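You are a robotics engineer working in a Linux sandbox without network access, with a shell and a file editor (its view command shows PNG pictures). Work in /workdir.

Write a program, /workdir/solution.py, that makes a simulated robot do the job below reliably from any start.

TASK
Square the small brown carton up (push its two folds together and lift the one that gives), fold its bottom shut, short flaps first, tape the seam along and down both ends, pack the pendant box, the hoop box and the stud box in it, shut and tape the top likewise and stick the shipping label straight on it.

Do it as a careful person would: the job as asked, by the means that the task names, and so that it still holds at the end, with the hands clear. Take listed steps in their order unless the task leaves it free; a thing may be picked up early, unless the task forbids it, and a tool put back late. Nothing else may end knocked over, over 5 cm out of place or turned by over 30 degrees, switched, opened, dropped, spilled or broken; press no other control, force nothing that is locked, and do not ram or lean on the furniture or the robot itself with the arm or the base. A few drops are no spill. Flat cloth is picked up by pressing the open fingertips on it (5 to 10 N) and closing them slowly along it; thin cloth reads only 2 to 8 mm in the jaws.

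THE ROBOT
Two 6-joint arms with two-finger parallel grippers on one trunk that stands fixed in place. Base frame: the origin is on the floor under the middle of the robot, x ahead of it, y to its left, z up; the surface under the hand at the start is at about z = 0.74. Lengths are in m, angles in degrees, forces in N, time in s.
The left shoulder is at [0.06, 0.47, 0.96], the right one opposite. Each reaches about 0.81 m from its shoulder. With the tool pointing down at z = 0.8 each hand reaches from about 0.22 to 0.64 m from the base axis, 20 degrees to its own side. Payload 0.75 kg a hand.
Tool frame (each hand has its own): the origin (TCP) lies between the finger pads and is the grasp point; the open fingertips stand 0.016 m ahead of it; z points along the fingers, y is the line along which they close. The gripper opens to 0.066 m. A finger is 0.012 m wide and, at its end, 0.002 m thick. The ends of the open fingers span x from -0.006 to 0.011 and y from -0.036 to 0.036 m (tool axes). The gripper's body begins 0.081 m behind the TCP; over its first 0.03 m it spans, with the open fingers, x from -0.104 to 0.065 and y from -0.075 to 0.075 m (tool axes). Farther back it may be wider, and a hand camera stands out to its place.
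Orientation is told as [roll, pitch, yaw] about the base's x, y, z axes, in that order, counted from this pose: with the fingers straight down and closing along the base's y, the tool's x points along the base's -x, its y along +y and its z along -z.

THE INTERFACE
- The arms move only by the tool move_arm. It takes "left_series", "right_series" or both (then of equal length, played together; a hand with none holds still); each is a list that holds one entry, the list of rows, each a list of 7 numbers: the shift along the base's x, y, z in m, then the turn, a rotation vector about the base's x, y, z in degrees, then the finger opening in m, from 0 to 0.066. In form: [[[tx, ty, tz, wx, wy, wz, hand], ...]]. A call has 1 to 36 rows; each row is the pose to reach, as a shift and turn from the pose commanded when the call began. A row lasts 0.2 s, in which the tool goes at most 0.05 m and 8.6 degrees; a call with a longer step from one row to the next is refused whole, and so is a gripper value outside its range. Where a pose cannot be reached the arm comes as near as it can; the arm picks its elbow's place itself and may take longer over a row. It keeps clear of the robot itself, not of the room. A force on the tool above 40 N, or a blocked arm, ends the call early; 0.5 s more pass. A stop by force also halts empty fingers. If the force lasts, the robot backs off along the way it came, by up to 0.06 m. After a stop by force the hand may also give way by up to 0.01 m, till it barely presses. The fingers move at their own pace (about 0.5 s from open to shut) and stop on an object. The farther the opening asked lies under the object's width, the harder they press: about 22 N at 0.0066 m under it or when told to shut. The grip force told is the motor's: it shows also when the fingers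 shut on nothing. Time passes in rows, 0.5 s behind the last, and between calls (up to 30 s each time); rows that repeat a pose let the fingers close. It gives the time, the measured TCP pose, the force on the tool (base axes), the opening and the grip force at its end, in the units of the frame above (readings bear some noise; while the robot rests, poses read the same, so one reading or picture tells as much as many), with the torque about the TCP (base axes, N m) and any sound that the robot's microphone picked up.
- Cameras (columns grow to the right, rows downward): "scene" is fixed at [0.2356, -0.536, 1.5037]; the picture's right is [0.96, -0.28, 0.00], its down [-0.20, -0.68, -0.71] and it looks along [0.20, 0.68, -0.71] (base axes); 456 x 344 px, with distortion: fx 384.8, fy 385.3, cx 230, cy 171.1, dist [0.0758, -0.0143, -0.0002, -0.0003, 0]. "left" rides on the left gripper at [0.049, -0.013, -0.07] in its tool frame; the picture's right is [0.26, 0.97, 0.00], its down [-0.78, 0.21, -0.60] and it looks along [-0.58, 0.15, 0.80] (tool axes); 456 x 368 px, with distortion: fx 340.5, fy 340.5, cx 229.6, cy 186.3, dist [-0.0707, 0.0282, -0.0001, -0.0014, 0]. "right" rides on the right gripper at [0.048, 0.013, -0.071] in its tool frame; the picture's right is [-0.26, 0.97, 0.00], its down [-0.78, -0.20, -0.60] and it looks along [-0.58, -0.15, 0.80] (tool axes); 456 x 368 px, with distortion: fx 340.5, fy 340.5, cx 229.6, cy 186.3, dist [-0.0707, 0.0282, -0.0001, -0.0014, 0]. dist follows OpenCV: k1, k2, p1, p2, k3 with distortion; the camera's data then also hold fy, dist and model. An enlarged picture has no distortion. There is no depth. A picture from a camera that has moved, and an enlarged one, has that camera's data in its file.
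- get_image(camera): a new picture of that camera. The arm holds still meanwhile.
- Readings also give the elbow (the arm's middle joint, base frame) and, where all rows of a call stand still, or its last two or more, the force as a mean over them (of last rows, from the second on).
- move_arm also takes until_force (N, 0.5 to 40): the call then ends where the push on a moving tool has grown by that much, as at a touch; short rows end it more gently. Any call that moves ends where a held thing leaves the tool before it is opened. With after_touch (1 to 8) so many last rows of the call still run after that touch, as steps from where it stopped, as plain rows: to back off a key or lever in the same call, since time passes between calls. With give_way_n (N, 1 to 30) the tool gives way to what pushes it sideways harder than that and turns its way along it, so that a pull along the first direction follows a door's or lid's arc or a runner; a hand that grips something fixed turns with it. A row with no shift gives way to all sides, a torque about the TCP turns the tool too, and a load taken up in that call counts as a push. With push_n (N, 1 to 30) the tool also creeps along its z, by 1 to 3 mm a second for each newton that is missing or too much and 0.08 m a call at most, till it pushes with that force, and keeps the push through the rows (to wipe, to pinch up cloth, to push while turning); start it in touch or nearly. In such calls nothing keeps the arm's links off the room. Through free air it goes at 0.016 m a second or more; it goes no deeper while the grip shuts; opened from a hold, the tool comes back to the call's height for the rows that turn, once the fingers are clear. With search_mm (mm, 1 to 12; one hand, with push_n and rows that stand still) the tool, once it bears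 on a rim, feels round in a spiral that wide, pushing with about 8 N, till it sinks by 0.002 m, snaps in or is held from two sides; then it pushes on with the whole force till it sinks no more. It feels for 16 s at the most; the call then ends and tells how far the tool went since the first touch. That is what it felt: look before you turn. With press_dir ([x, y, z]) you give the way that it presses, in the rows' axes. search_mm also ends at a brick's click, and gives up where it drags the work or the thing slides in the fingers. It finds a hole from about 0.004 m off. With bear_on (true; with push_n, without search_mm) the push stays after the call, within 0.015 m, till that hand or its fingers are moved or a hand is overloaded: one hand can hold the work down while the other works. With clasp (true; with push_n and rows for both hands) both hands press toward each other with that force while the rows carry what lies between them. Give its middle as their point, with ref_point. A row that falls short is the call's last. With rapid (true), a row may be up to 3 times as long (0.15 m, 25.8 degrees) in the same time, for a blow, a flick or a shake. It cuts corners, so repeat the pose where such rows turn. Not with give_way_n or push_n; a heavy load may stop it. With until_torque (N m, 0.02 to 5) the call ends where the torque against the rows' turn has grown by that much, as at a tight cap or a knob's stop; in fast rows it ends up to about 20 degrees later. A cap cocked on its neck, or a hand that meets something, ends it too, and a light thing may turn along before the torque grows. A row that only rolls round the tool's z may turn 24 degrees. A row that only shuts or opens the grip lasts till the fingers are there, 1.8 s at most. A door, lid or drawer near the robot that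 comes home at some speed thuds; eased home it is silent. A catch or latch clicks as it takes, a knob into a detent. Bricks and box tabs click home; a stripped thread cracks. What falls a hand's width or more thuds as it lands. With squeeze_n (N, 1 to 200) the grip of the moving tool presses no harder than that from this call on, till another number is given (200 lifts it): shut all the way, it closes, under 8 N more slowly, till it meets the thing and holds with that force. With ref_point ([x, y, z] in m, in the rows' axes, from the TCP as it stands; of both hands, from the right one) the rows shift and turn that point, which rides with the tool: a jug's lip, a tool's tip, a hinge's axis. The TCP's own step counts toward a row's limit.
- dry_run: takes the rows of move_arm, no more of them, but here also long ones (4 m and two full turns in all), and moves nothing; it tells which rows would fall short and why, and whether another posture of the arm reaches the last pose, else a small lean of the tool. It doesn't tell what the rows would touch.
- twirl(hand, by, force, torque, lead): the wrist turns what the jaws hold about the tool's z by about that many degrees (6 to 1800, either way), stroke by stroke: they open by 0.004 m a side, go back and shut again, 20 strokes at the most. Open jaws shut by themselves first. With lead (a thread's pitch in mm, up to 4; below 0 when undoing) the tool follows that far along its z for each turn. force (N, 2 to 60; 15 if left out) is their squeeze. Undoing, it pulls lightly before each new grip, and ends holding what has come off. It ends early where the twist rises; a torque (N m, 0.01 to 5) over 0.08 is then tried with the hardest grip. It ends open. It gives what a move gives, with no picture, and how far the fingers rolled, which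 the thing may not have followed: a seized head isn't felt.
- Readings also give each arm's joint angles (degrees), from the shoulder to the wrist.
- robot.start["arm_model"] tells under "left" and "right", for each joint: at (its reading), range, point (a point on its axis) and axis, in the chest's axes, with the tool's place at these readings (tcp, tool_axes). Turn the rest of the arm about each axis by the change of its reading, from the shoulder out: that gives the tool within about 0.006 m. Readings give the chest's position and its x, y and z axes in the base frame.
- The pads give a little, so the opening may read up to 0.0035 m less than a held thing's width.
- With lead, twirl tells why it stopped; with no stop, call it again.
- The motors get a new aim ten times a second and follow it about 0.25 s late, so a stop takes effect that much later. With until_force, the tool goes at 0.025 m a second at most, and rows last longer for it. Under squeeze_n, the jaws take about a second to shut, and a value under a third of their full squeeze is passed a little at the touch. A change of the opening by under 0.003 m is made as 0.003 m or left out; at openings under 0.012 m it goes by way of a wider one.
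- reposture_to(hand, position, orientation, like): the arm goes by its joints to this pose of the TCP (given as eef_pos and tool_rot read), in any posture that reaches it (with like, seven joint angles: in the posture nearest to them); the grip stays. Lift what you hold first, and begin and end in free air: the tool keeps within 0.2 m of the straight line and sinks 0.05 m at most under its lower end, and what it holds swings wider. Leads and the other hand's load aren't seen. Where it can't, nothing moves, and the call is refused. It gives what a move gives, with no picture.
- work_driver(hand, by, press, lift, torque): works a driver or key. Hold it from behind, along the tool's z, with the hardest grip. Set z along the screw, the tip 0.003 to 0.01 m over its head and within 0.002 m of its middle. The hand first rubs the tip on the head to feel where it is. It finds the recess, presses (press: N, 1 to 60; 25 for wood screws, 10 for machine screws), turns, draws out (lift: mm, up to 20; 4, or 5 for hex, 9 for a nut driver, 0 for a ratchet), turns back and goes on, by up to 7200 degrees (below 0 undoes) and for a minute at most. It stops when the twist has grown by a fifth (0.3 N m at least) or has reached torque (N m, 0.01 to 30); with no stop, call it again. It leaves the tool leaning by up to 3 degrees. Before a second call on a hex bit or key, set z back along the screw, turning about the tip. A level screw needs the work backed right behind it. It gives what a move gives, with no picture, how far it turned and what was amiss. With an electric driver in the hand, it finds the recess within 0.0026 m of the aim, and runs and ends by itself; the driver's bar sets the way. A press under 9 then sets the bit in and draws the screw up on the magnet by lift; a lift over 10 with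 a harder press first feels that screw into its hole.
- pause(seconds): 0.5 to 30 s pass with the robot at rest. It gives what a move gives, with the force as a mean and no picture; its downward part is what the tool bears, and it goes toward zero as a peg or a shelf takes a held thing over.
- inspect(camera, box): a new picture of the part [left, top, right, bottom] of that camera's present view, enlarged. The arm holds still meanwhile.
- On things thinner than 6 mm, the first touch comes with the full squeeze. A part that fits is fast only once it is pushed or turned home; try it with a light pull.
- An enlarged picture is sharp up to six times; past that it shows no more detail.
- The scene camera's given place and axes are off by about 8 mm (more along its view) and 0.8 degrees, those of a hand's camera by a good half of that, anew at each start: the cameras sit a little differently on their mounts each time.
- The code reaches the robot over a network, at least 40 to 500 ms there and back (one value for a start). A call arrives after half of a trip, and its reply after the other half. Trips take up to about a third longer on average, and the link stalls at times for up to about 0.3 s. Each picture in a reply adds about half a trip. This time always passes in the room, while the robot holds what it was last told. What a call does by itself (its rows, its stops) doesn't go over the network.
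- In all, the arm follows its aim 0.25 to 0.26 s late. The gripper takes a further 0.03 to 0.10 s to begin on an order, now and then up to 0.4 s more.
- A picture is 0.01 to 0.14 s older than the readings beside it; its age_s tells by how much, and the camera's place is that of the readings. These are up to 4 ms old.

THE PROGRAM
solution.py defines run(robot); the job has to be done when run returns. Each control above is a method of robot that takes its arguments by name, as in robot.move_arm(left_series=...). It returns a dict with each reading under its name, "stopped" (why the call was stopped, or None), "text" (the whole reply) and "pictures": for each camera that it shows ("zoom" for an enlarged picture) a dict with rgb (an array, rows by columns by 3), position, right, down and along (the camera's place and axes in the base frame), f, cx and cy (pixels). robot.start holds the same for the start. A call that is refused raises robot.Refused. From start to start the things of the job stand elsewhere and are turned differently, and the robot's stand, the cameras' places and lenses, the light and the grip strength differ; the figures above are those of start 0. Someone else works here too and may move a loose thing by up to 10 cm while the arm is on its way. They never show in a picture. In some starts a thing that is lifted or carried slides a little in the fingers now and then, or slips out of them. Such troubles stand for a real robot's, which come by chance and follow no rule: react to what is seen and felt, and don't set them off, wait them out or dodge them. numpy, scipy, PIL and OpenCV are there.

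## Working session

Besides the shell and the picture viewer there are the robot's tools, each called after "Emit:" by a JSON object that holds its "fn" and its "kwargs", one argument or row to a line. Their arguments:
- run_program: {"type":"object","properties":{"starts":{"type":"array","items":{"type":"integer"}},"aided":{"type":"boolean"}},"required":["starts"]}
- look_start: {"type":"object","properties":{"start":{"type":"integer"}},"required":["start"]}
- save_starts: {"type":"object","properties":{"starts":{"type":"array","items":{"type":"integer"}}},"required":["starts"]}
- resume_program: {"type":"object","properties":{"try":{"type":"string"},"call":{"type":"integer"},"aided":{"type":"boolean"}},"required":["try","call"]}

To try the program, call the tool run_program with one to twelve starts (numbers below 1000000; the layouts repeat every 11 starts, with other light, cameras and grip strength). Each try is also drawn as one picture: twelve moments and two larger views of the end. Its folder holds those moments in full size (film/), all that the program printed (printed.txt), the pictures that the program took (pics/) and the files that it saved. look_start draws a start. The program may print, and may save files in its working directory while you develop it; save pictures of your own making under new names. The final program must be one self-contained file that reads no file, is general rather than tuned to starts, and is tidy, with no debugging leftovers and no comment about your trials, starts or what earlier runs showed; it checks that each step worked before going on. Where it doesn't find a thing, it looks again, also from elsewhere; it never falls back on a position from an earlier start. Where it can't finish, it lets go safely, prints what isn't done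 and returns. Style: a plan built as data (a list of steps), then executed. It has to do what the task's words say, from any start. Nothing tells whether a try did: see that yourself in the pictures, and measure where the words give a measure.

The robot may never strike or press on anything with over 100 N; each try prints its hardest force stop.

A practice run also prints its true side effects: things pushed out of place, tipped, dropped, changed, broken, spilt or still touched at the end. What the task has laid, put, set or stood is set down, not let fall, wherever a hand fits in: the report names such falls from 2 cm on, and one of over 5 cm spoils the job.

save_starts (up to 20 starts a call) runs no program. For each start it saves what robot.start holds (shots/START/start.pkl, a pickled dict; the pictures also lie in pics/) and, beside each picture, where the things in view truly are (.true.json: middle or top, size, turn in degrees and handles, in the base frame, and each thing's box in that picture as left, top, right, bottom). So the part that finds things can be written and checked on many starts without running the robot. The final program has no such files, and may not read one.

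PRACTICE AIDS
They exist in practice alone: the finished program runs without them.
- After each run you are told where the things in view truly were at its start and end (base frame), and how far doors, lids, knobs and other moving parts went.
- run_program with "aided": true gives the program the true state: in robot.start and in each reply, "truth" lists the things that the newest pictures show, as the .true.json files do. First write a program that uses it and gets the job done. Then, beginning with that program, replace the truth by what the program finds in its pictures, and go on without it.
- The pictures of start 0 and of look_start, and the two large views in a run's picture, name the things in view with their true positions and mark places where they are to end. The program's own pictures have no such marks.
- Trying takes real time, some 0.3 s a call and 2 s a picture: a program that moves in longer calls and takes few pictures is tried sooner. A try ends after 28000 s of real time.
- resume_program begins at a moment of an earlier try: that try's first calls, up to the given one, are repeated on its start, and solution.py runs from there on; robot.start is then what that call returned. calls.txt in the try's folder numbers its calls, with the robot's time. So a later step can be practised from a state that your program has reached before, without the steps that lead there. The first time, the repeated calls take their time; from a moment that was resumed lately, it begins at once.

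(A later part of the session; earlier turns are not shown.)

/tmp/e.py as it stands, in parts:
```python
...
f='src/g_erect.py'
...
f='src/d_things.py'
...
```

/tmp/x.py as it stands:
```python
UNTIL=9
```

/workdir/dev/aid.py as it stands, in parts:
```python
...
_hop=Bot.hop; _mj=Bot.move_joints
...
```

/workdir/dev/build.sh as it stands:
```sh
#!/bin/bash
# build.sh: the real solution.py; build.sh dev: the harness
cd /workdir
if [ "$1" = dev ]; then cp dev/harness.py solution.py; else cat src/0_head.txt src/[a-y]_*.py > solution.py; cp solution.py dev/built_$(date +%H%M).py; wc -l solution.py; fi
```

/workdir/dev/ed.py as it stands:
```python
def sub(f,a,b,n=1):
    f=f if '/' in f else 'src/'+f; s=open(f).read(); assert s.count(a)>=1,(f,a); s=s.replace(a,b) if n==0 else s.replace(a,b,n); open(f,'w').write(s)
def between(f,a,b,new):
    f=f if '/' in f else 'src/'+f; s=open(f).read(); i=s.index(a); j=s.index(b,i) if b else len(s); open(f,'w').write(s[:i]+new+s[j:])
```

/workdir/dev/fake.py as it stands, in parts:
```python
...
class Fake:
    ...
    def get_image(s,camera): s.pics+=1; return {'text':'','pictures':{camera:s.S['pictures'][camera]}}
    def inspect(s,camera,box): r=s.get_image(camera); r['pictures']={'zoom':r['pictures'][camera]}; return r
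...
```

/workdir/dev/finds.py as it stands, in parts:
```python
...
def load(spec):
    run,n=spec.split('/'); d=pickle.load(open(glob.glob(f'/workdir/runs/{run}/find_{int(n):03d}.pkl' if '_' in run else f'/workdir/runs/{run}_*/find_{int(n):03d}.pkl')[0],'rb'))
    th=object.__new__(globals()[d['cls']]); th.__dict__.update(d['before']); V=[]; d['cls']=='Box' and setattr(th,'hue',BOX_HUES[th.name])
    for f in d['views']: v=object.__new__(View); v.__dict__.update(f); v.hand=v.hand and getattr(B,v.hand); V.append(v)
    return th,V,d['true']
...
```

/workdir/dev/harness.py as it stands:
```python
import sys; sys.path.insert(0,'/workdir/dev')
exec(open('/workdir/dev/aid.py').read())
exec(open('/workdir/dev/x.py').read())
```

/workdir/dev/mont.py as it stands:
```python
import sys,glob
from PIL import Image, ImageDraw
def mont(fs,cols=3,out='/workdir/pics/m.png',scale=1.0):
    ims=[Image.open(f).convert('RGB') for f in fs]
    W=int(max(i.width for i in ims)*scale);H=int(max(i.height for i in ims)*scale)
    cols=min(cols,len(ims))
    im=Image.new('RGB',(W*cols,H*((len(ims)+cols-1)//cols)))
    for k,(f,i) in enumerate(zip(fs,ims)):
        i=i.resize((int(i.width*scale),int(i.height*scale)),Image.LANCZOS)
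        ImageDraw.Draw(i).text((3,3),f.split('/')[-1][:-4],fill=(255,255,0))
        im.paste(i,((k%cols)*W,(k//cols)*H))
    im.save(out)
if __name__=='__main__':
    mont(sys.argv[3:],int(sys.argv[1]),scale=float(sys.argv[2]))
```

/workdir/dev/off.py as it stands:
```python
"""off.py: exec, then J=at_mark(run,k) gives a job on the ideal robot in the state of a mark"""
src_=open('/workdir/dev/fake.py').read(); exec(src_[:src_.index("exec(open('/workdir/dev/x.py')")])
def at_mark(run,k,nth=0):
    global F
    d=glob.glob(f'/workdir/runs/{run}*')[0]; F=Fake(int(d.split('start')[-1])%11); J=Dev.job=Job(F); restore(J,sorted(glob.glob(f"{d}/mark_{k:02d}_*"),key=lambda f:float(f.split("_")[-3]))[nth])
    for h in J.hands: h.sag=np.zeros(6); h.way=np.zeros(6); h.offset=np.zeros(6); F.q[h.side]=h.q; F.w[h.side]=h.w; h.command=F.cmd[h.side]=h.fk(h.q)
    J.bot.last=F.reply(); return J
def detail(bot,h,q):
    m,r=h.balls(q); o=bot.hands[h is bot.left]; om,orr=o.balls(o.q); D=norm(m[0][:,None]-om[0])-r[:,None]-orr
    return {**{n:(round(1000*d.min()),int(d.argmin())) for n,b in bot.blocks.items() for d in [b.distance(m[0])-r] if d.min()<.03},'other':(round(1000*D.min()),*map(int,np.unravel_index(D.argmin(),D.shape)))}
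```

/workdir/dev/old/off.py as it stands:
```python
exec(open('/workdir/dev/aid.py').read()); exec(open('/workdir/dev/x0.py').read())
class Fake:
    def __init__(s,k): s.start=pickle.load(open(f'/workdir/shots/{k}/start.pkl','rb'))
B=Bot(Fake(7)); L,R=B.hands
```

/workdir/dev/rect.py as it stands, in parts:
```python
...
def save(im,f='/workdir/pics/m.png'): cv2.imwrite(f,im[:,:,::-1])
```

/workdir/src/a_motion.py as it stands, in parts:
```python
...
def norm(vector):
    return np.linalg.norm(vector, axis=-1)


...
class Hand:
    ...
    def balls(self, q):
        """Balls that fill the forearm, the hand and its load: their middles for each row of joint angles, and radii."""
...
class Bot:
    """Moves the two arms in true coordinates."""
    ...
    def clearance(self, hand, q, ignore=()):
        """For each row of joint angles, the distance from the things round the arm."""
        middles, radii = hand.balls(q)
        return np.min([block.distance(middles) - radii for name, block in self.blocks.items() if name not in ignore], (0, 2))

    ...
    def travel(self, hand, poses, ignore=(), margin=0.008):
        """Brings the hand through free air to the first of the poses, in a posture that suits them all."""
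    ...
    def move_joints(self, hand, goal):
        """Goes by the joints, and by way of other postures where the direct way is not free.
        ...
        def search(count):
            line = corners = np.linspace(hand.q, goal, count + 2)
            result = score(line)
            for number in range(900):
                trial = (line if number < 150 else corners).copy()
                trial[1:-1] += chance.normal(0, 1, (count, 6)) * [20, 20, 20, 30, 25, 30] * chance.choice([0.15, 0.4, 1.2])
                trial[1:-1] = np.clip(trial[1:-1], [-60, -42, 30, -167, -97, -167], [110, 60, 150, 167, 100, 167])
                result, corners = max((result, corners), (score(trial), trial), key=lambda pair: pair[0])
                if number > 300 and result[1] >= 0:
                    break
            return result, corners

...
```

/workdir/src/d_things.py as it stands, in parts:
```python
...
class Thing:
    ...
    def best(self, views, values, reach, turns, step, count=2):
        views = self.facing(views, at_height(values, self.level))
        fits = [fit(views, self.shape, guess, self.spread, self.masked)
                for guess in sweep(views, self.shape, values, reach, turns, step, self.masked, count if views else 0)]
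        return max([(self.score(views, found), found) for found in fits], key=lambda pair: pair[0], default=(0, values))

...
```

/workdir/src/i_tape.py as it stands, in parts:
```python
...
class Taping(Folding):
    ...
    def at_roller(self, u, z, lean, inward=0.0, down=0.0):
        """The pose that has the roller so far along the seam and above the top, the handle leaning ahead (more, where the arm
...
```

View /workdir/runs/110_start1002/film.png

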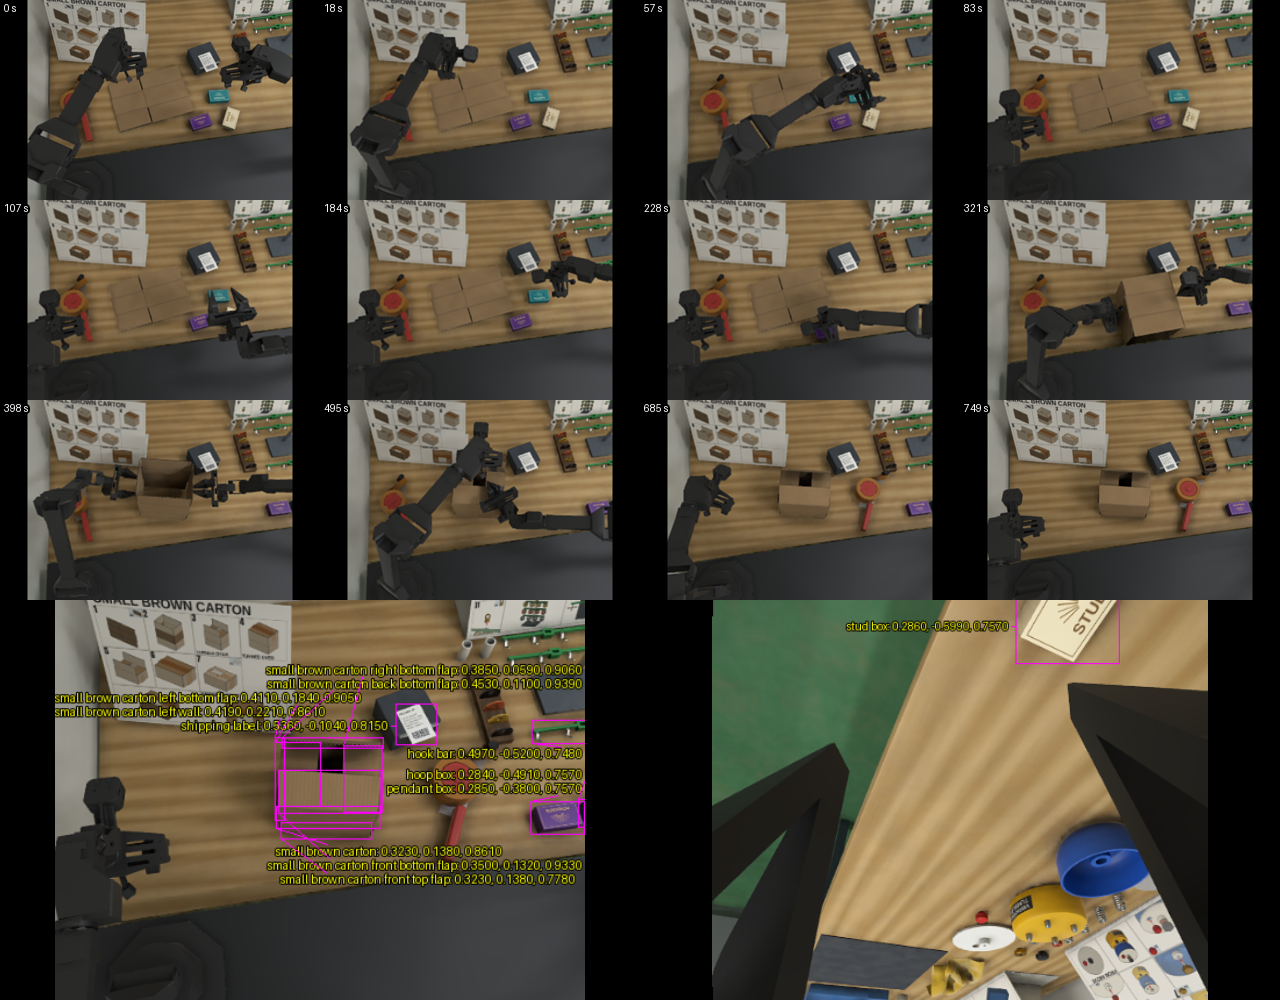

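```bash
cd /workdir; tail -n 75 runs/110_start1002/calls.txt | awk '{printf "%s:%s:%s ",$1,$2,substr($4,1,4)}'; echo; ls runs/110_start1002/pics | grep png | tail -n 24 | tr '\n' ' '
```

```text
365:601.5:move 366:602.6:move 367:603.7:move 368:605.3:move 369:608.2:move 370:612.0:move 371:613.5:move 372:619.1:repo 373:621.1:repo 374:623.0:repo 375:624.8:repo 376:626.1:move 377:628.1:move 378:634.4:repo 379:635.7:repo 380:636.7:move 381:639.5:repo 382:641.9:repo 383:643.8:repo 384:644.1:insp 385:649.0:repo 386:650.8:repo 387:652.4:repo 388:652.7:insp 389:654.0:move 390:655.7:repo 391:656.0:get_ 392:657.8:repo 393:662.1:insp 394:664.0:repo 395:664.3:get_ 396:666.2:repo 397:672.0:insp 398:673.9:repo 399:674.2:get_ 400:676.1:repo 401:684.5:repo 402:684.8:get_ 403:686.6:repo 404:688.2:move 405:689.9:repo 406:690.2:get_ 407:692.0:repo 408:692.3:get_ 409:694.1:repo 410:694.4:get_ 411:696.4:repo 412:696.7:get_ 413:699.2:repo 414:701.0:repo 415:702.5:repo 416:707.2:move 417:709.2:move 418:712.0:repo 419:713.7:repo 420:715.4:repo 421:720.6:move 422:721.6:move 423:723.2:move 424:724.9:repo 425:726.6:repo 426:728.2:repo 427:729.5:repo 428:731.5:move 429:733.5:move 430:734.9:repo 431:736.1:repo 432:738.1:move 433:740.1:move 434:741.4:repo 435:742.6:repo 436:744.6:move 437:746.6:move 438:747.9:repo 439:749.1:repo 
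328_right.png 336_zoom.png 337_right.png 344_zoom.png 345_right.png 364_zoom.png 370_zoom.png 383_zoom.png 392_zoom.png 397_zoom.png 400_left.png 406_zoom.png 429_zoom.png 434_zoom.png 437_left.png 439_zoom.png 441_left.png 443_zoom.png 445_left.png 449_left.png 453_right.png 455_right.png 457_right.png 459_right.png 
```

```bash
cd /workdir; sed -n 340,384p runs/110_start1002/calls.txt | awk '{printf "%s:%s:%s ",$1,$2,substr($4,1,4)}'; echo; ls runs/110_start1002/film; python3 dev/mont.py 4 0.85 runs/110_start1002/pics/{364_zoom,370_zoom,383_zoom,392_zoom,397_zoom,400_left,406_zoom,429_zoom}.png
```

```text
340:558.7:insp 341:561.5:repo 342:563.8:repo 343:565.3:move 344:568.1:repo 345:569.6:repo 346:571.8:repo 347:573.2:repo 348:574.7:repo 349:575.0:insp 350:579.2:repo 351:580.9:repo 352:582.6:repo 353:582.9:insp 354:584.5:move 355:586.2:repo 356:586.5:get_ 357:588.4:repo 358:590.4:move 359:592.1:repo 360:593.8:repo 361:595.5:repo 362:595.8:insp 363:599.2:repo 364:600.5:move 365:601.5:move 366:602.6:move 367:603.7:move 368:605.3:move 369:608.2:move 370:612.0:move 371:613.5:move 372:619.1:repo 373:621.1:repo 374:623.0:repo 375:624.8:repo 376:626.1:move 377:628.1:move 378:634.4:repo 379:635.7:repo 380:636.7:move 381:639.5:repo 382:641.9:repo 383:643.8:repo 384:644.1:insp 
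00_0s.png
01_18s.png
02_57s.png
03_83s.png
04_107s.png
05_184s.png
06_228s.png
07_321s.png
08_398s.png
09_495s.png
10_685s.png
11_749s.png
```

View /workdir/pics/m.png

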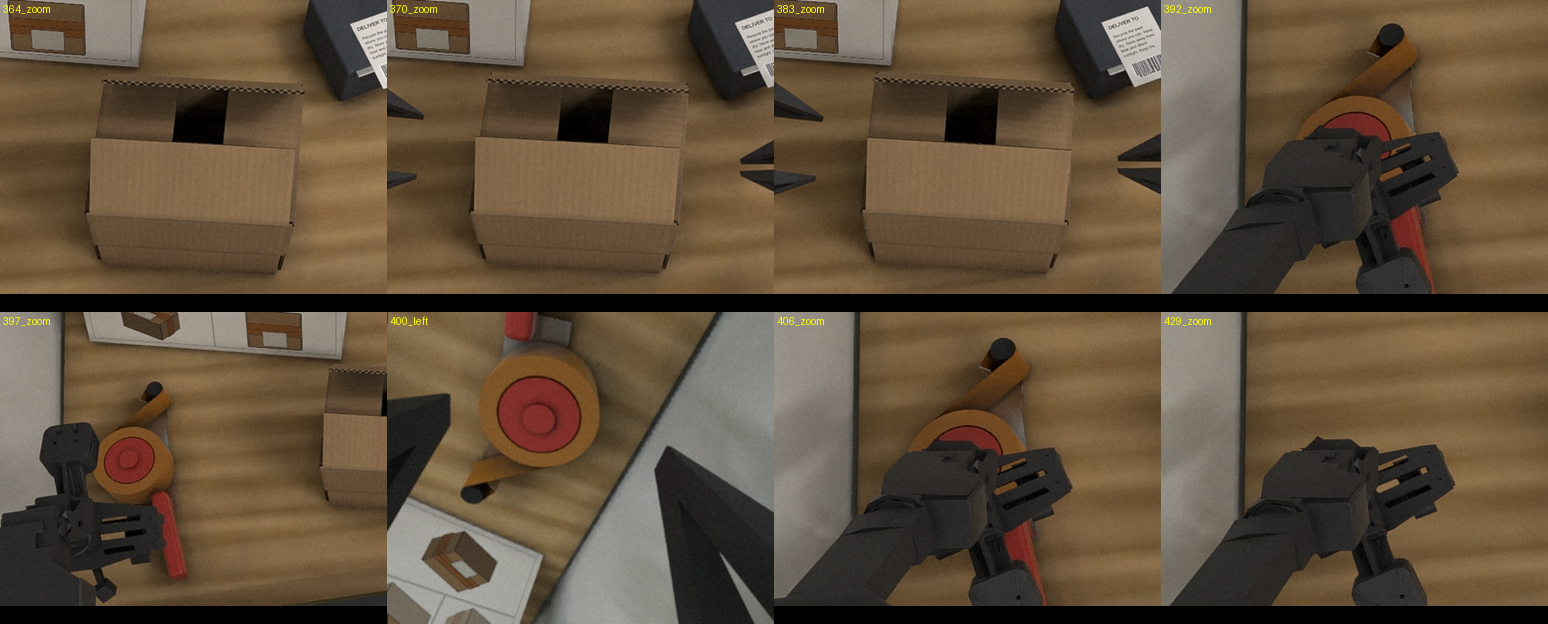

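```bash
cd /workdir; ls runs/110_start1003/pics | grep png | tail -n 8 | tr '\n' ' '; tail -n 62 runs/110_start1003/calls.txt | awk '{printf "%s:%s:%s ",$1,$2,substr($4,1,4)}'; python3 dev/mont.py 3 1.1 $(ls runs/110_start1003/pics/*.png | tail -n 3) $(ls runs/110_start1003/film/* | tail -n 3)
```

```text
757_left.png 763_zoom.png 779_left.png 780_zoom.png 782_zoom.png 794_zoom.png 816_zoom.png 817_right.png 754:1133.0:move 755:1133.8:move 756:1134.7:move 757:1136.7:move 758:1136.8:insp 759:1137.0:get_ 760:1143.2:move 761:1144.2:move 762:1145.7:move 763:1146.9:move 764:1148.3:move 765:1150.2:move 766:1152.2:move 767:1153.7:move 768:1154.9:move 769:1159.5:move 770:1160.6:move 771:1161.8:move 772:1163.3:move 773:1164.7:move 774:1166.0:move 775:1167.4:move 776:1169.2:move 777:1171.1:move 778:1172.5:move 779:1173.8:move 780:1178.4:move 781:1179.5:move 782:1180.7:move 783:1182.1:move 784:1183.6:move 785:1184.8:move 786:1186.2:move 787:1188.1:move 788:1189.9:move 789:1191.4:move 790:1192.6:move 791:1197.3:move 792:1198.3:move 793:1199.5:move 794:1201.0:move 795:1202.4:move 796:1203.7:move 797:1205.1:move 798:1206.9:move 799:1208.8:move 800:1210.2:move 801:1211.6:move 802:1213.5:move 803:1216.8:move 804:1219.2:repo 805:1220.5:repo 806:1222.2:repo 807:1223.8:repo 808:1228.9:move 809:1229.9:move 810:1231.3:move 811:1232.9:repo 812:1234.4:repo 813:1235.9:repo 814:1238.0:repo 815:1240.0:repo 
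```

View /workdir/pics/m.png

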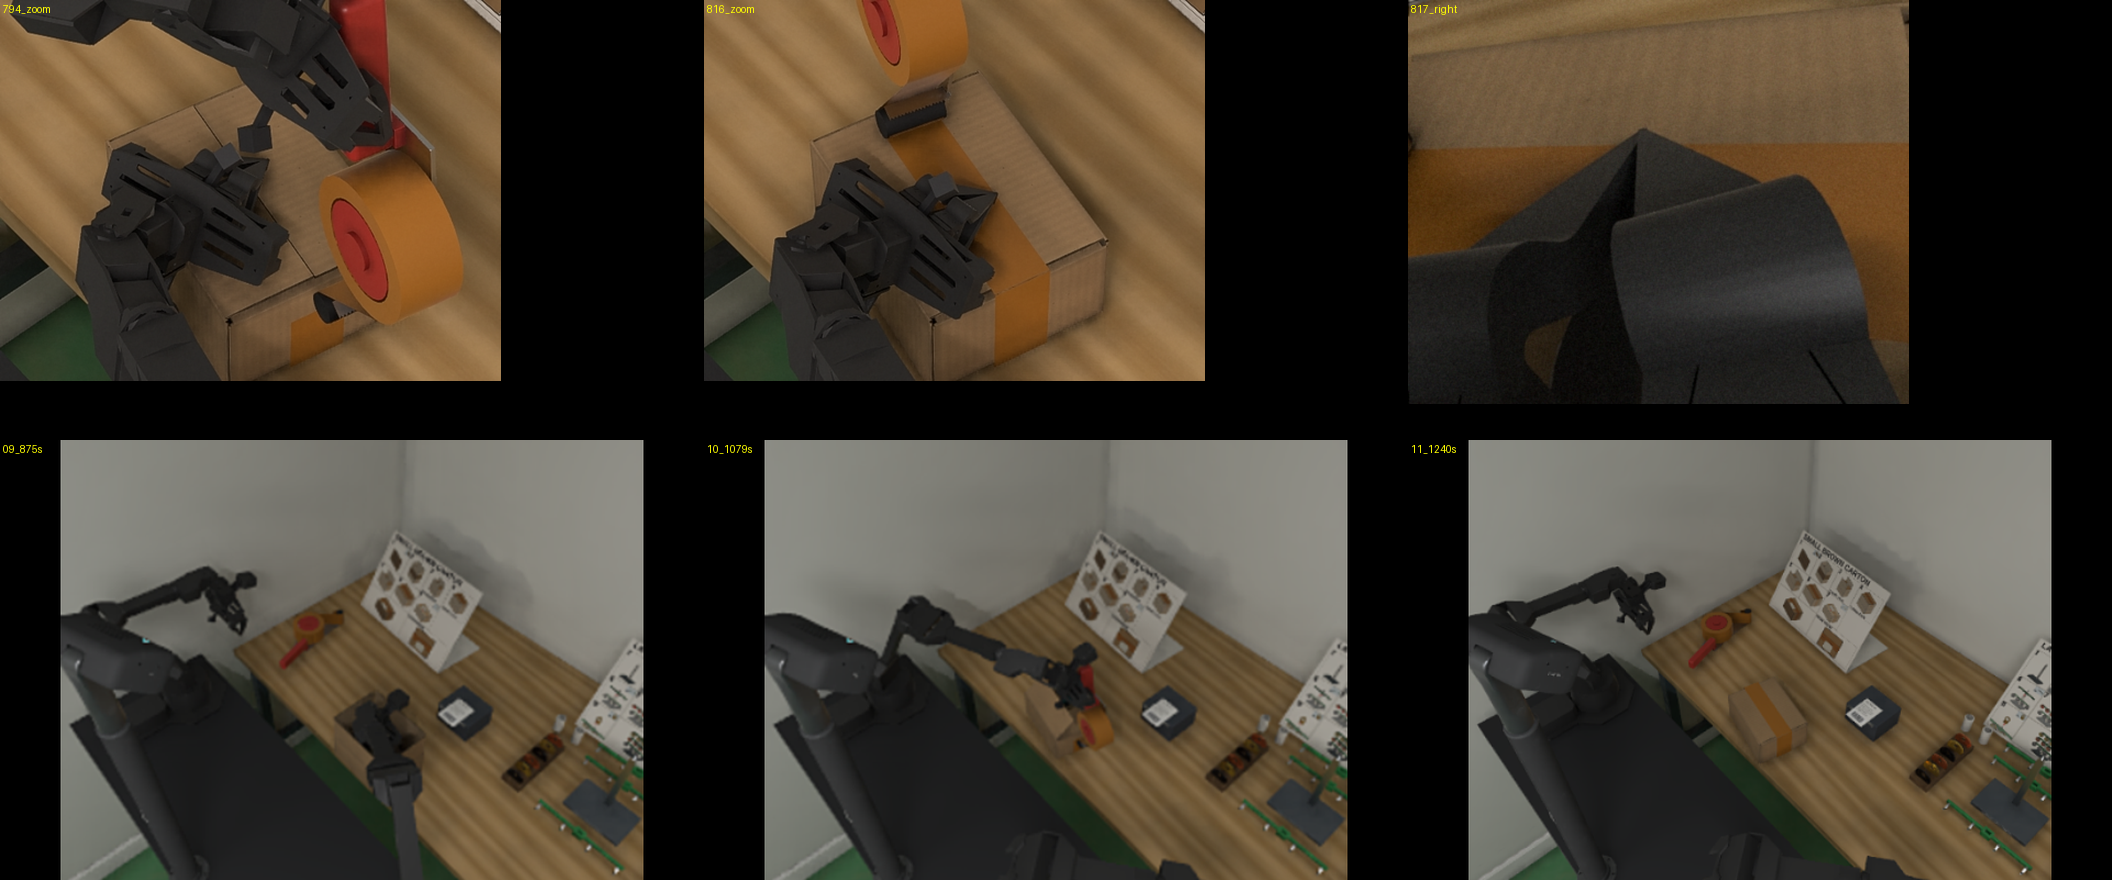

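```bash
cd /workdir; dev/build.sh dev; cat dev/x.py; python3 - <<'E'
import json,numpy as np,glob
from PIL import Image
j=json.load(open('/workdir/runs/110_start1003/pics/000_scene.json')); print({k:np.round(v,3).tolist() if k!='model' else v for k,v in j.items()})
im=Image.open('/workdir/runs/110_start1003/pics/000_scene.png'); im.resize((912,688),Image.LANCZOS).point(lambda v:min(255,int(255*(v/255)**.6))).save('/workdir/pics/m.png')
E
```

```text
Dev.show=('roll','why')
{'position': [-0.278, -0.686, 2.154], 'right': [0.75, -0.662, 0.0], 'down': [-0.487, -0.551, -0.678], 'along': [0.448, 0.508, -0.735], 'f': 454.2, 'cx': 230.0, 'cy': 171.1, 'fy': 454.9, 'dist': [0.076, -0.014, -0.0, -0.0, 0.0], 'model': 'radial', 'age_s': 0.103}
```

View /workdir/pics/m.png

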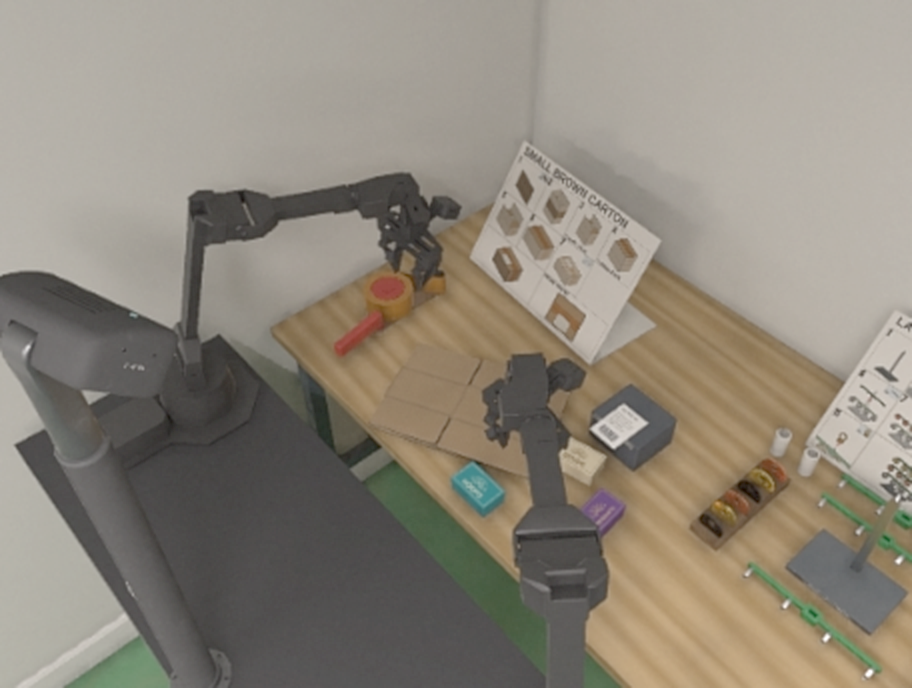

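Emit:
{"fn": "run_program", "kwargs": {
  "starts": [1002,1003],
  "aided": true
}}

```text
start 1002: the program ran to its end; ended at 1497 s after 937 calls; force stops 0; side effects: none; picture: runs/111_start1002/film.png
truly, at the start (base frame, m): small brown carton middle [0.415, 0.256, 0.742], turned -82.0 degrees; pendant box middle [0.272, -0.022, 0.757], turned 99.0 degrees; small brown carton inside top [0.376, 0.25, 0.818], turned -82.0 degrees; hoop box middle [0.381, -0.129, 0.757], turned -95.0 degrees; stud box middle [0.269, -0.157, 0.757], turned 151.0 degrees; shipping label middle [0.536, -0.104, 0.815], turned -77.0 degrees; small brown carton left wall middle [0.412, 0.28, 0.748], turned to 2.0 degrees (shut 90.0, open 0.0); small brown carton left bottom flap middle [0.332, 0.269, 0.748], turned to 0.0 degrees (shut 90.0, open 0.0); small brown carton front bottom flap middle [0.332, 0.243, 0.742], turned to 0.0 degrees (shut 90.0, open 0.0); small brown carton left top flap middle [0.491, 0.292, 0.748], turned to 0.0 degrees (shut 90.0, open 0.0); small brown carton right bottom flap middle [0.362, 0.071, 0.744], turned to -0.0 degrees (shut 90.0, open 0.0); small brown carton front top flap middle [0.498, 0.268, 0.742], turned to 0.0 degrees (shut 90.0, open 0.0); small brown carton back bottom flap middle [0.354, 0.095, 0.751], turned to 0.0 degrees (shut 90.0, open 0.0); label feeder middle [0.573, -0.095, 0.777], turned -77.0 degrees; small brown carton back wall middle [0.437, 0.107, 0.751], turned to 178.0 degrees (shut 90.0, open 0.0); black fan pendant middle [0.505, -0.315, 0.77], turned -90.0 degrees
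truly, at the end (base frame, m): small brown carton middle [0.471, 0.104, 0.787], turned -102.0 degrees; shipping label middle [0.356, 0.127, 0.835], turned -12.0 degrees; red tape gun middle [0.414, 0.503, 0.769], turned 16.0 degrees; small brown carton left wall middle [0.417, 0.22, 0.787], turned to 89.4 degrees (shut 90.0, open 0.0); small brown carton left top flap middle [0.409, 0.183, 0.829], turned to 89.9 degrees (shut 90.0, open 0.0); small brown carton back top flap middle [0.358, 0.128, 0.833], turned to 90.3 degrees (shut 90.0, open 0.0); small brown carton back wall middle [0.32, 0.136, 0.787], turned to 90.6 degrees (shut 90.0, open 0.0); hook bar middle [0.497, -0.52, 0.748], turned -90.0 degrees; small brown carton front top flap middle [0.433, 0.113, 0.833], turned to 90.1 degrees (shut 90.0, open 0.0)
truly, parts that move: small brown carton left wall turns from 90 (shut) to 0 (open) degrees: 2 at the start, 2 to 135 on the way, 89.4 at the end; small brown carton left bottom flap turns from 90 (shut) to 0 (open) degrees: 0 at the start, 0 to 98.2 on the way, 89.7 at the end; small brown carton front bottom flap turns from 90 (shut) to 0 (open) degrees: 0 at the start, -0.4 to 90.3 on the way, 90 at the end; small brown carton left top flap turns from 90 (shut) to 0 (open) degrees: 0 at the start, 0 to 97.4 on the way, 89.9 at the end; small brown carton right bottom flap turns from 90 (shut) to 0 (open) degrees: -0 at the start, -0 to 97.3 on the way, 89.7 at the end; small brown carton front top flap turns from 90 (shut) to 0 (open) degrees: 0 at the start, 0 to 90.3 on the way, 90.1 at the end; small brown carton back bottom flap turns from 90 (shut) to 0 (open) degrees: 0 at the start, -0.1 to 90.3 on the way, 90 at the end; small brown carton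 back wall turns from 90 (shut) to 0 (open) degrees: 178 at the start, 45 to 178 on the way, 90.6 at the end
END t 1496

start 1003: the program ran to its end; ended at 1298 s after 922 calls; force stops 0; side effects: none; picture: runs/111_start1003/film.png
truly, at the start (base frame, m): pendant box middle [0.477, -0.169, 0.757], turned 6.0 degrees; small brown carton inside top [0.413, 0.228, 0.819], turned -64.0 degrees; hoop box middle [0.354, 0.016, 0.757], turned -90.0 degrees; stud box middle [0.539, -0.058, 0.757], turned -76.0 degrees; shipping label middle [0.619, -0.081, 0.815], turned -91.0 degrees; small brown carton left top flap middle [0.51, 0.303, 0.748], turned to 0.0 degrees (shut 90.0, open 0.0); small brown carton left wall middle [0.438, 0.268, 0.748], turned to 2.0 degrees (shut 90.0, open 0.0); small brown carton front top flap middle [0.524, 0.282, 0.742], turned to -0.0 degrees (shut 90.0, open 0.0); red tape gun middle [0.504, 0.504, 0.769], turned 10.0 degrees; small brown carton left bottom flap middle [0.366, 0.233, 0.748], turned to 0.0 degrees (shut 90.0, open 0.0); small brown carton front bottom flap middle [0.373, 0.209, 0.742], turned to -0.0 degrees (shut 90.0, open 0.0); small brown carton back top flap middle [0.589, 0.147, 0.751], turned to 0.0 degrees (shut 90.0, open 0.0); small brown carton back wall middle [0.514, 0.11, 0.751], turned to 178.0 degrees (shut 90.0, open 0.0); small brown carton back bottom flap middle [0.438, 0.074, 0.751], turned to 0.0 degrees (shut 90.0, open 0.0); label feeder middle [0.657, -0.082, 0.777], turned -91.0 degrees; leaflet middle [0.854, 0.301, 0.873], turned -95.0 degrees
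truly, at the end (base frame, m): small brown carton middle [0.486, 0.113, 0.787], turned -101.0 degrees; shipping label middle [0.374, 0.129, 0.835], turned -12.0 degrees; red tape gun middle [0.505, 0.507, 0.769], turned 16.0 degrees; small brown carton left wall middle [0.43, 0.225, 0.787], turned to 87.4 degrees (shut 90.0, open 0.0); small brown carton left top flap middle [0.424, 0.187, 0.829], turned to 89.8 degrees (shut 90.0, open 0.0); small brown carton back top flap middle [0.372, 0.129, 0.833], turned to 89.9 degrees (shut 90.0, open 0.0); small brown carton back wall middle [0.334, 0.137, 0.787], turned to 92.6 degrees (shut 90.0, open 0.0); small brown carton front top flap middle [0.448, 0.12, 0.833], turned to 90.1 degrees (shut 90.0, open 0.0)
truly, parts that move: small brown carton left top flap turns from 90 (shut) to 0 (open) degrees: 0 at the start, 0 to 96 on the way, 89.8 at the end; small brown carton left wall turns from 90 (shut) to 0 (open) degrees: 2 at the start, 2 to 135 on the way, 87.4 at the end; small brown carton front top flap turns from 90 (shut) to 0 (open) degrees: -0 at the start, -1 to 90.3 on the way, 90.1 at the end; small brown carton left bottom flap turns from 90 (shut) to 0 (open) degrees: 0 at the start, 0 to 94.9 on the way, 89.7 at the end; small brown carton front bottom flap turns from 90 (shut) to 0 (open) degrees: -0 at the start, -0 to 90.3 on the way, 89.9 at the end; small brown carton back top flap turns from 90 (shut) to 0 (open) degrees: 0 at the start, -1.1 to 90.3 on the way, 89.9 at the end; small brown carton back wall turns from 90 (shut) to 0 (open) degrees: 178 at the start, 45 to 178 on the way, 92.6 at the end; small brown carton back bottom flap turns from 90 (shut) to 0 (open) degrees: 0 at the start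, 0 to 90.3 on the way, 90 at the end
END t 1298
```

```bash
cd /workdir; cat > dev/probe.py <<'E'
import numpy as np, json
def run(robot):
    s=robot.start
    for l in s['text'].split('\n'):
        if not l.startswith(('chest','right_t','right_e','right_j','left_elbow','right_f','left joints','right joints','truth')): print(l[:170])
    r=robot.get_image(camera='scene'); p=r['pictures']['scene']
    for t in r.get('truth') or []:
        if 'gun' in t['name'] or t['name'].endswith('carton'): print({k:t[k] for k in ('name','centre','yaw','tilt','handles') if k in t})
    d=np.array(s['left_eef_pos'])-[0,0,.06]-p['position']; z=d@p['along']; u,v=p['cx']+p['f']*(d@p['right'])/z,p['cy']+p['f']*(d@p['down'])/z; h=p['f']*.22/z
    robot.inspect(camera='scene',box=[int(max(0,u-h*1.2)),int(max(0,v-h)),int(min(455,u+h*1.2)),int(min(343,v+h))]); robot.get_image(camera='left')
E
cp dev/probe.py solution.py
```

```text
(no output)
```

Emit:
{"fn": "resume_program", "kwargs": {
  "try": "110_start1002",
  "call": 375,
  "aided": true
}}

```text
start 1002: the program ran to its end; ended at 626 s after 3 calls; force stops 1, the hardest at 40 N; side effects: tape gun is still touched; picture: runs/112_start1002/film.png
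truly, at the start (base frame, m): small brown carton middle [0.415, 0.256, 0.742], turned -82.0 degrees; pendant box middle [0.272, -0.022, 0.757], turned 99.0 degrees; small brown carton inside top [0.376, 0.25, 0.818], turned -82.0 degrees; hoop box middle [0.381, -0.129, 0.757], turned -95.0 degrees; stud box middle [0.269, -0.157, 0.757], turned 151.0 degrees; shipping label middle [0.536, -0.104, 0.815], turned -77.0 degrees; small brown carton left wall middle [0.412, 0.28, 0.748], turned to 2.0 degrees (shut 90.0, open 0.0); small brown carton left bottom flap middle [0.332, 0.269, 0.748], turned to 0.0 degrees (shut 90.0, open 0.0); small brown carton front bottom flap middle [0.332, 0.243, 0.742], turned to 0.0 degrees (shut 90.0, open 0.0); small brown carton left top flap middle [0.491, 0.292, 0.748], turned to 0.0 degrees (shut 90.0, open 0.0); small brown carton right bottom flap middle [0.362, 0.071, 0.744], turned to -0.0 degrees (shut 90.0, open 0.0); small brown carton front top flap middle [0.498, 0.268, 0.742], turned to 0.0 degrees (shut 90.0, open 0.0); small brown carton back bottom flap middle [0.354, 0.095, 0.751], turned to 0.0 degrees (shut 90.0, open 0.0); label feeder middle [0.573, -0.095, 0.777], turned -77.0 degrees; small brown carton back wall middle [0.437, 0.107, 0.751], turned to 178.0 degrees (shut 90.0, open 0.0); black fan pendant middle [0.505, -0.315, 0.77], turned -90.0 degrees
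truly, at the end (base frame, m): small brown carton middle [0.323, 0.138, 0.861], turned -102.0 degrees; pendant box middle [0.285, -0.38, 0.757], turned 90.0 degrees; hoop box middle [0.284, -0.491, 0.757], turned -90.0 degrees; stud box middle [0.286, -0.599, 0.757], turned 91.0 degrees; shipping label middle [0.536, -0.104, 0.815], turned -77.0 degrees; red tape gun middle [0.335, -0.217, 0.837], turned -11.0 degrees; black fan pendant middle [0.505, -0.315, 0.77], turned -90.0 degrees; small brown carton right wall middle [0.377, 0.022, 0.861], turned to 89.6 degrees (shut 90.0, open 0.0); small brown carton right top flap middle [0.377, 0.022, 0.782], turned to -0.0 degrees (shut 90.0, open 0.0); gold fan pendant middle [0.541, -0.315, 0.77], turned -90.0 degrees; small brown carton right bottom flap middle [0.385, 0.059, 0.906], turned to 86.4 degrees (shut 90.0, open 0.0); copper fan pendant middle [0.577, -0.315, 0.77], turned -90.0 degrees; label feeder middle [0.573, -0.095, 0.777], turned -77.0 degrees; black fan pendant middle [0.613, -0.315, 0.77], turned -90.0 degrees; small brown carton front bottom flap middle [0.35, 0.132, 0.933], turned to 47.5 degrees (shut 90.0, open 0.0); small brown carton back wall middle [0.473, 0.105, 0.861], turned to 90.4 degrees (shut 90.0, open 0.0)
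truly, parts that move: small brown carton left wall turns from 90 (shut) to 0 (open) degrees: 2 at the start, 2 to 135 on the way, 89.6 at the end; small brown carton left bottom flap turns from 90 (shut) to 0 (open) degrees: 0 at the start, 0 to 96.9 on the way, 87 at the end; small brown carton front bottom flap turns from 90 (shut) to 0 (open) degrees: 0 at the start, 0 to 90.3 on the way, 47.5 at the end; small brown carton left top flap turns from 90 (shut) to 0 (open) degrees: 0 at the start, 0 to 0 on the way, 0 at the end; small brown carton right bottom flap turns from 90 (shut) to 0 (open) degrees: -0 at the start, -0 to 96.3 on the way, 86.4 at the end; small brown carton front top flap turns from 90 (shut) to 0 (open) degrees: 0 at the start, -1.2 to 2.5 on the way, 0.2 at the end; small brown carton back bottom flap turns from 90 (shut) to 0 (open) degrees: 0 at the start, -0.7 to 67.8 on the way, 33.2 at the end; small brown carton back wall turns from 90 (shut) to 0 (open) degrees: 178 at the start, 45 to 178 on the way, 90.4 at the end
time_s: 624.8
left_eef_pos: [0.3118, -0.2201, 0.8654]
left_tool_rot: [52.1, 3.7, -145.0]
left_ft_force: [-2.9, 9.2, -2.4]
left_ft_torque: [0.1, 0.18, 0.18]
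left_gripper_width: 0.0218
left_grip_force: 32.0
left_joint angles: [74.7, 61.9, 0.0, 39.7, -33.8, 33.1, -51.2]
right_gripper_width: 0.0119
right_grip_force: 0.1
stops so far: 1, the hardest at 40 N
stopped (left hand): the force on the tool passed its limit at 40 N (the readings are from after the stop); the commanded pose is now the measured one
{'name': 'small brown carton', 'centre': [0.323, 0.138, 0.861], 'yaw': -102.0, 'tilt': 90}
{'name': 'red tape gun', 'centre': [0.335, -0.217, 0.837], 'yaw': -11.0, 'tilt': 69, 'handles': [[0.261, -0.21, 0.896]]}
```

```bash
cd /workdir; cat > dev/t_travel.py <<'E'
exec(open('/workdir/dev/off.py').read())
rng=np.random.default_rng(1)
def trial(J,f):
    L=J.left; Q=[L.q]; t=time.process_time()
    def hop(s,h,q): Q.append(q); _hop(s,h,q)
    Bot.hop=hop
    try: f()
    except Failed as e: return 'FAIL'
    P=np.vstack([np.linspace(a,b,12) for a,b in zip(Q,Q[1:])]); m,r=L.balls(P); far=np.minimum(abs(P-Q[0]).max(1),abs(P-Q[-1]).max(1))>45
    return '%d:%.1fm/%d/%.0fs'%(len(Q)-1,norm(np.diff(m[:,14],axis=0)).sum(),1000*J.bot.clearance(L,P[far]).min(),time.process_time()-t)
for run in ['111_start1002','111_start1003','109_start66','109_start71','109_start75','109_start76','108_start56','108_start57','108_start63']:
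    out=[]
    for k in (13,33,18,38):
        try: J=at_mark(run,k)
        except IndexError: continue
        J.aside=0
        if k in(13,33): out.append(trial(J,lambda:J.bot.travel(J.left,[J.at_roller(0.14, 0, 10), J.at_roller(0.135, -J.tab, 8)], ['carton'])))
        elif J.left.taken: out.append('back '+trial(J,lambda:J.bot.move_joints(J.left,J.left.taken[1])))
    print(run,*out)
E
python3 dev/t_travel.py
```

```text
111_start1002 6:1.2m/63/6s 4:0.9m/53/1s back 2:0.3m/53/0s back 3:0.3m/33/1s
111_start1003 5:1.2m/60/2s 5:1.1m/51/1s back 2:0.3m/55/0s back 3:0.3m/35/1s
109_start66 6:1.5m/141/3s 5:1.0m/48/1s back 2:0.3m/51/0s back 3:0.3m/41/1s
109_start71 6:1.2m/35/2s 5:1.1m/58/2s back 2:0.3m/48/0s back 3:0.3m/39/1s
109_start75 3:0.9m/35/1s back 3:0.4m/52/0s
109_start76 5:1.1m/32/3s 5:0.9m/53/2s back 2:0.3m/43/0s back 3:0.3m/31/1s
108_start56 5:1.0m/54/3s 5:1.0m/45/1s back 2:0.3m/52/0s back 3:0.3m/33/1s
108_start57 6:1.5m/115/1s 5:0.9m/44/1s back 2:0.3m/43/0s back 3:0.3m/37/1s
108_start63 3:1.1m/47/1s 3:1.0m/60/1s back 3:0.4m/79/0s back 3:0.4m/63/0s
```

```bash
cd /workdir; cat > /tmp/e.py <<'E'
exec(open('/workdir/dev/ed.py').read())
f='src/a_motion.py'
sub(f,"""                trial[1:-1] = np.clip(trial[1:-1], [-60, -42, 30, -167, -97, -167], [110, 60, 150, 167, 100, 167])
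""","""                trial[1:-1] = np.clip(trial[1:-1], [max(best[[0, -1], 0].min() - 30, -60), -42, 30, -167, -97, -167],
                                      [min(best[[0, -1], 0].max() + 30, 110), best[[0, -1], 1].max() + 8, 150, 167, 100, 167])
""")
E
python3 /tmp/e.py; python3 dev/t_travel.py; python3 dev/dig.py 111; python3 dev/dig.py 111/1003 '== 38' 32 0 | cut -c1-120
```

```text
111_start1002 5:1.4m/49/4s 4:0.9m/53/1s back 2:0.3m/53/0s back 3:0.3m/33/1s
111_start1003 5:1.2m/60/2s 5:1.1m/51/1s back 2:0.3m/55/0s back 3:0.3m/35/1s
109_start66 6:1.5m/141/2s 5:1.0m/48/1s back 2:0.3m/51/0s back 3:0.3m/41/1s
109_start71 6:1.2m/35/1s 5:1.1m/58/1s back 2:0.3m/48/0s back 3:0.3m/39/1s
109_start75 3:0.9m/35/1s back 3:0.4m/52/0s
109_start76 5:1.1m/32/2s 5:0.9m/53/2s back 2:0.3m/43/0s back 3:0.3m/31/1s
108_start56 5:1.0m/54/3s 5:1.0m/45/1s back 2:0.3m/52/0s back 3:0.3m/33/1s
108_start57 6:1.5m/115/1s 5:0.9m/44/1s back 2:0.3m/43/0s back 3:0.3m/37/1s
108_start63 3:1.1m/47/1s 3:1.0m/60/1s back 3:0.4m/79/0s back 3:0.4m/63/0s
-- 111_start1002
  tape wall n[8] z-49 wall n[-5, -2, -4] z-49 top [7, 2, 4, 6, 8]
  tape wall n[7] z-42 wall n[-1, -3, -2] z-45 top [4, 2, 1, 2, 4]
  | pend [70 21 24] y1 t0 a0 | hoop [-73 20 24] y1 t0 a0 | stud [-1 20 24] y-1 t0 a0 label [0 -38 0] yaw .0 0 [.834, .8
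  finds 12:f31ta? 12:f33ta? 32:f59ta? 32:f61ta?
-- 111_start1003
  tape wall n[11] z-47 wall n[-3, 1, 2] z-44 top [7, 6, 7, 6, 7]
  tape wall n[0] z-43 wall n[-10, -13] z-42 top [13, 9, 5, 1, 1]
  | pend [74 18 24] y-2 t0 a57 | hoop [-73 22 24] y2 t0 a0 | stud [1 19 24] y-2 t0 a0 label [2 -34 0] yaw -.0 0 [.835, .
  finds 12:f34ta? 12:f36ta? 32:f60ta? 32:f62ta?
795 [.116 -.044 8. 6.3 ] F [-6. 7. -6.] roller [116 0 -43] err [-22 2 2] [1 7 -1] th 4 axis u,z [1 1]
797 [.116 -.006 8. 6.3 ] F [-. -7. -9.] roller [114 -4 -8] err [-22 5 1] [1 7 -4] th 3 axis u,z [3 2]
799 [.1 .022 10. ] F [6. -14. -4.] roller [105 -11 17] err [-4 3 -2] [1 1 -1] th 11 axis u,z [1 2]
801 [.088 .022 12. ] F [5. -16. -6.] roller [102 -8 14] err [-4 3 -1] [2 1 -1] th 13 axis u,z [0 3]
803 [.083 .02 12. ] F [-9. 6. -12.] roller [95 8 19] err [4 -5 -5] [1 0 -2] th 13 axis u,z [1 2]
805 [.083 .012 12. . 10. ] F [1. 1. 7.] roller [81 13 11] err [-5 3 -1] [1 1 0] th 12 axis u,z [1 2]
807 [.075 .012 14. . 10. ] F [4. -8. 4.] roller [77 9 12] err [-6 3 -2] [1 2 1] th 14 axis u,z [-2 2]
== 36 ('start_tape',) done: call 808 t 1143 rss 222
811 [.04 .012 18. . 10. ] F [5. -8. 4.] roller [37 5 12] err [-5 3 -3] [2 1 0] th 16 axis u,z [-1 2]
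813 [-.01 .012 24. . 10. ] F [5. -6. 4.] roller [-16 1 12] err [-3 3 -3] [1 1 1] th 20 axis u,z [-2 2]
815 [-.07 .012 38. . 10. ] F [7. -4. 4.] roller [-76 1 13] err [-2 3 -5] [2 1 1] th 30 axis u,z [-3 1]
f65 carton sr q.59 [.409 .132] [-102, 93, 90, 90, 88, 92] err [-2, -1, 0, 1, 0, 0, -1, 1] 1s
fold 2: 85 true 90
fold 3: 88 true 90
== 37 ('run_tape',) done: call 826 t 1167 rss 222
828 [-.122 -.003 63. ] F [-5. -3. -2.] roller [-130 1 -5] err [1 7 -5] [2 1 2] th 62 axis u,z [-3 2]
830 [-.13 -.008 63. ] F [-. -2. -2.] roller [-138 -4 -12] err [2 5 -4] [2 1 2] th 62 axis u,z [-3 2]
832 [-.116 -.008 63. -3. ] F [2. 3. -1.] roller [-118 -7 -10] err [4 6 -2] [1 0 3] th 64 axis u,z [-4 2]
834 [-.116 -.008 63. -7.5 ] F [-3. 4. -1.] roller [-118 -10 -19] err [13 5 10] [3 -5 1] th 64 axis u,z [-4 4]
836 [-.116 -.033 63. -7.5 ] F [1. 8. .] roller [-115 -13 -42] err [12 6 11] [2 -5 2] th 64 axis u,z [-4 4]
838 [-.116 -.033 50. -7.5 ] F [7. 5. -9.] roller [-114 -13 -38] err [14 5 8] [3 -5 1] th 54 axis u,z [-2 5]
# 839 heard: snap
840 [-.116 -.033 38. -7.5 ] F [4. 7. -11.] roller [-113 -14 -34] err [14 6 6] [3 -4 1] th 44 axis u,z [-2 5]
== 38 ('end_tape',) done: call 845 t 1193 rss 222
```

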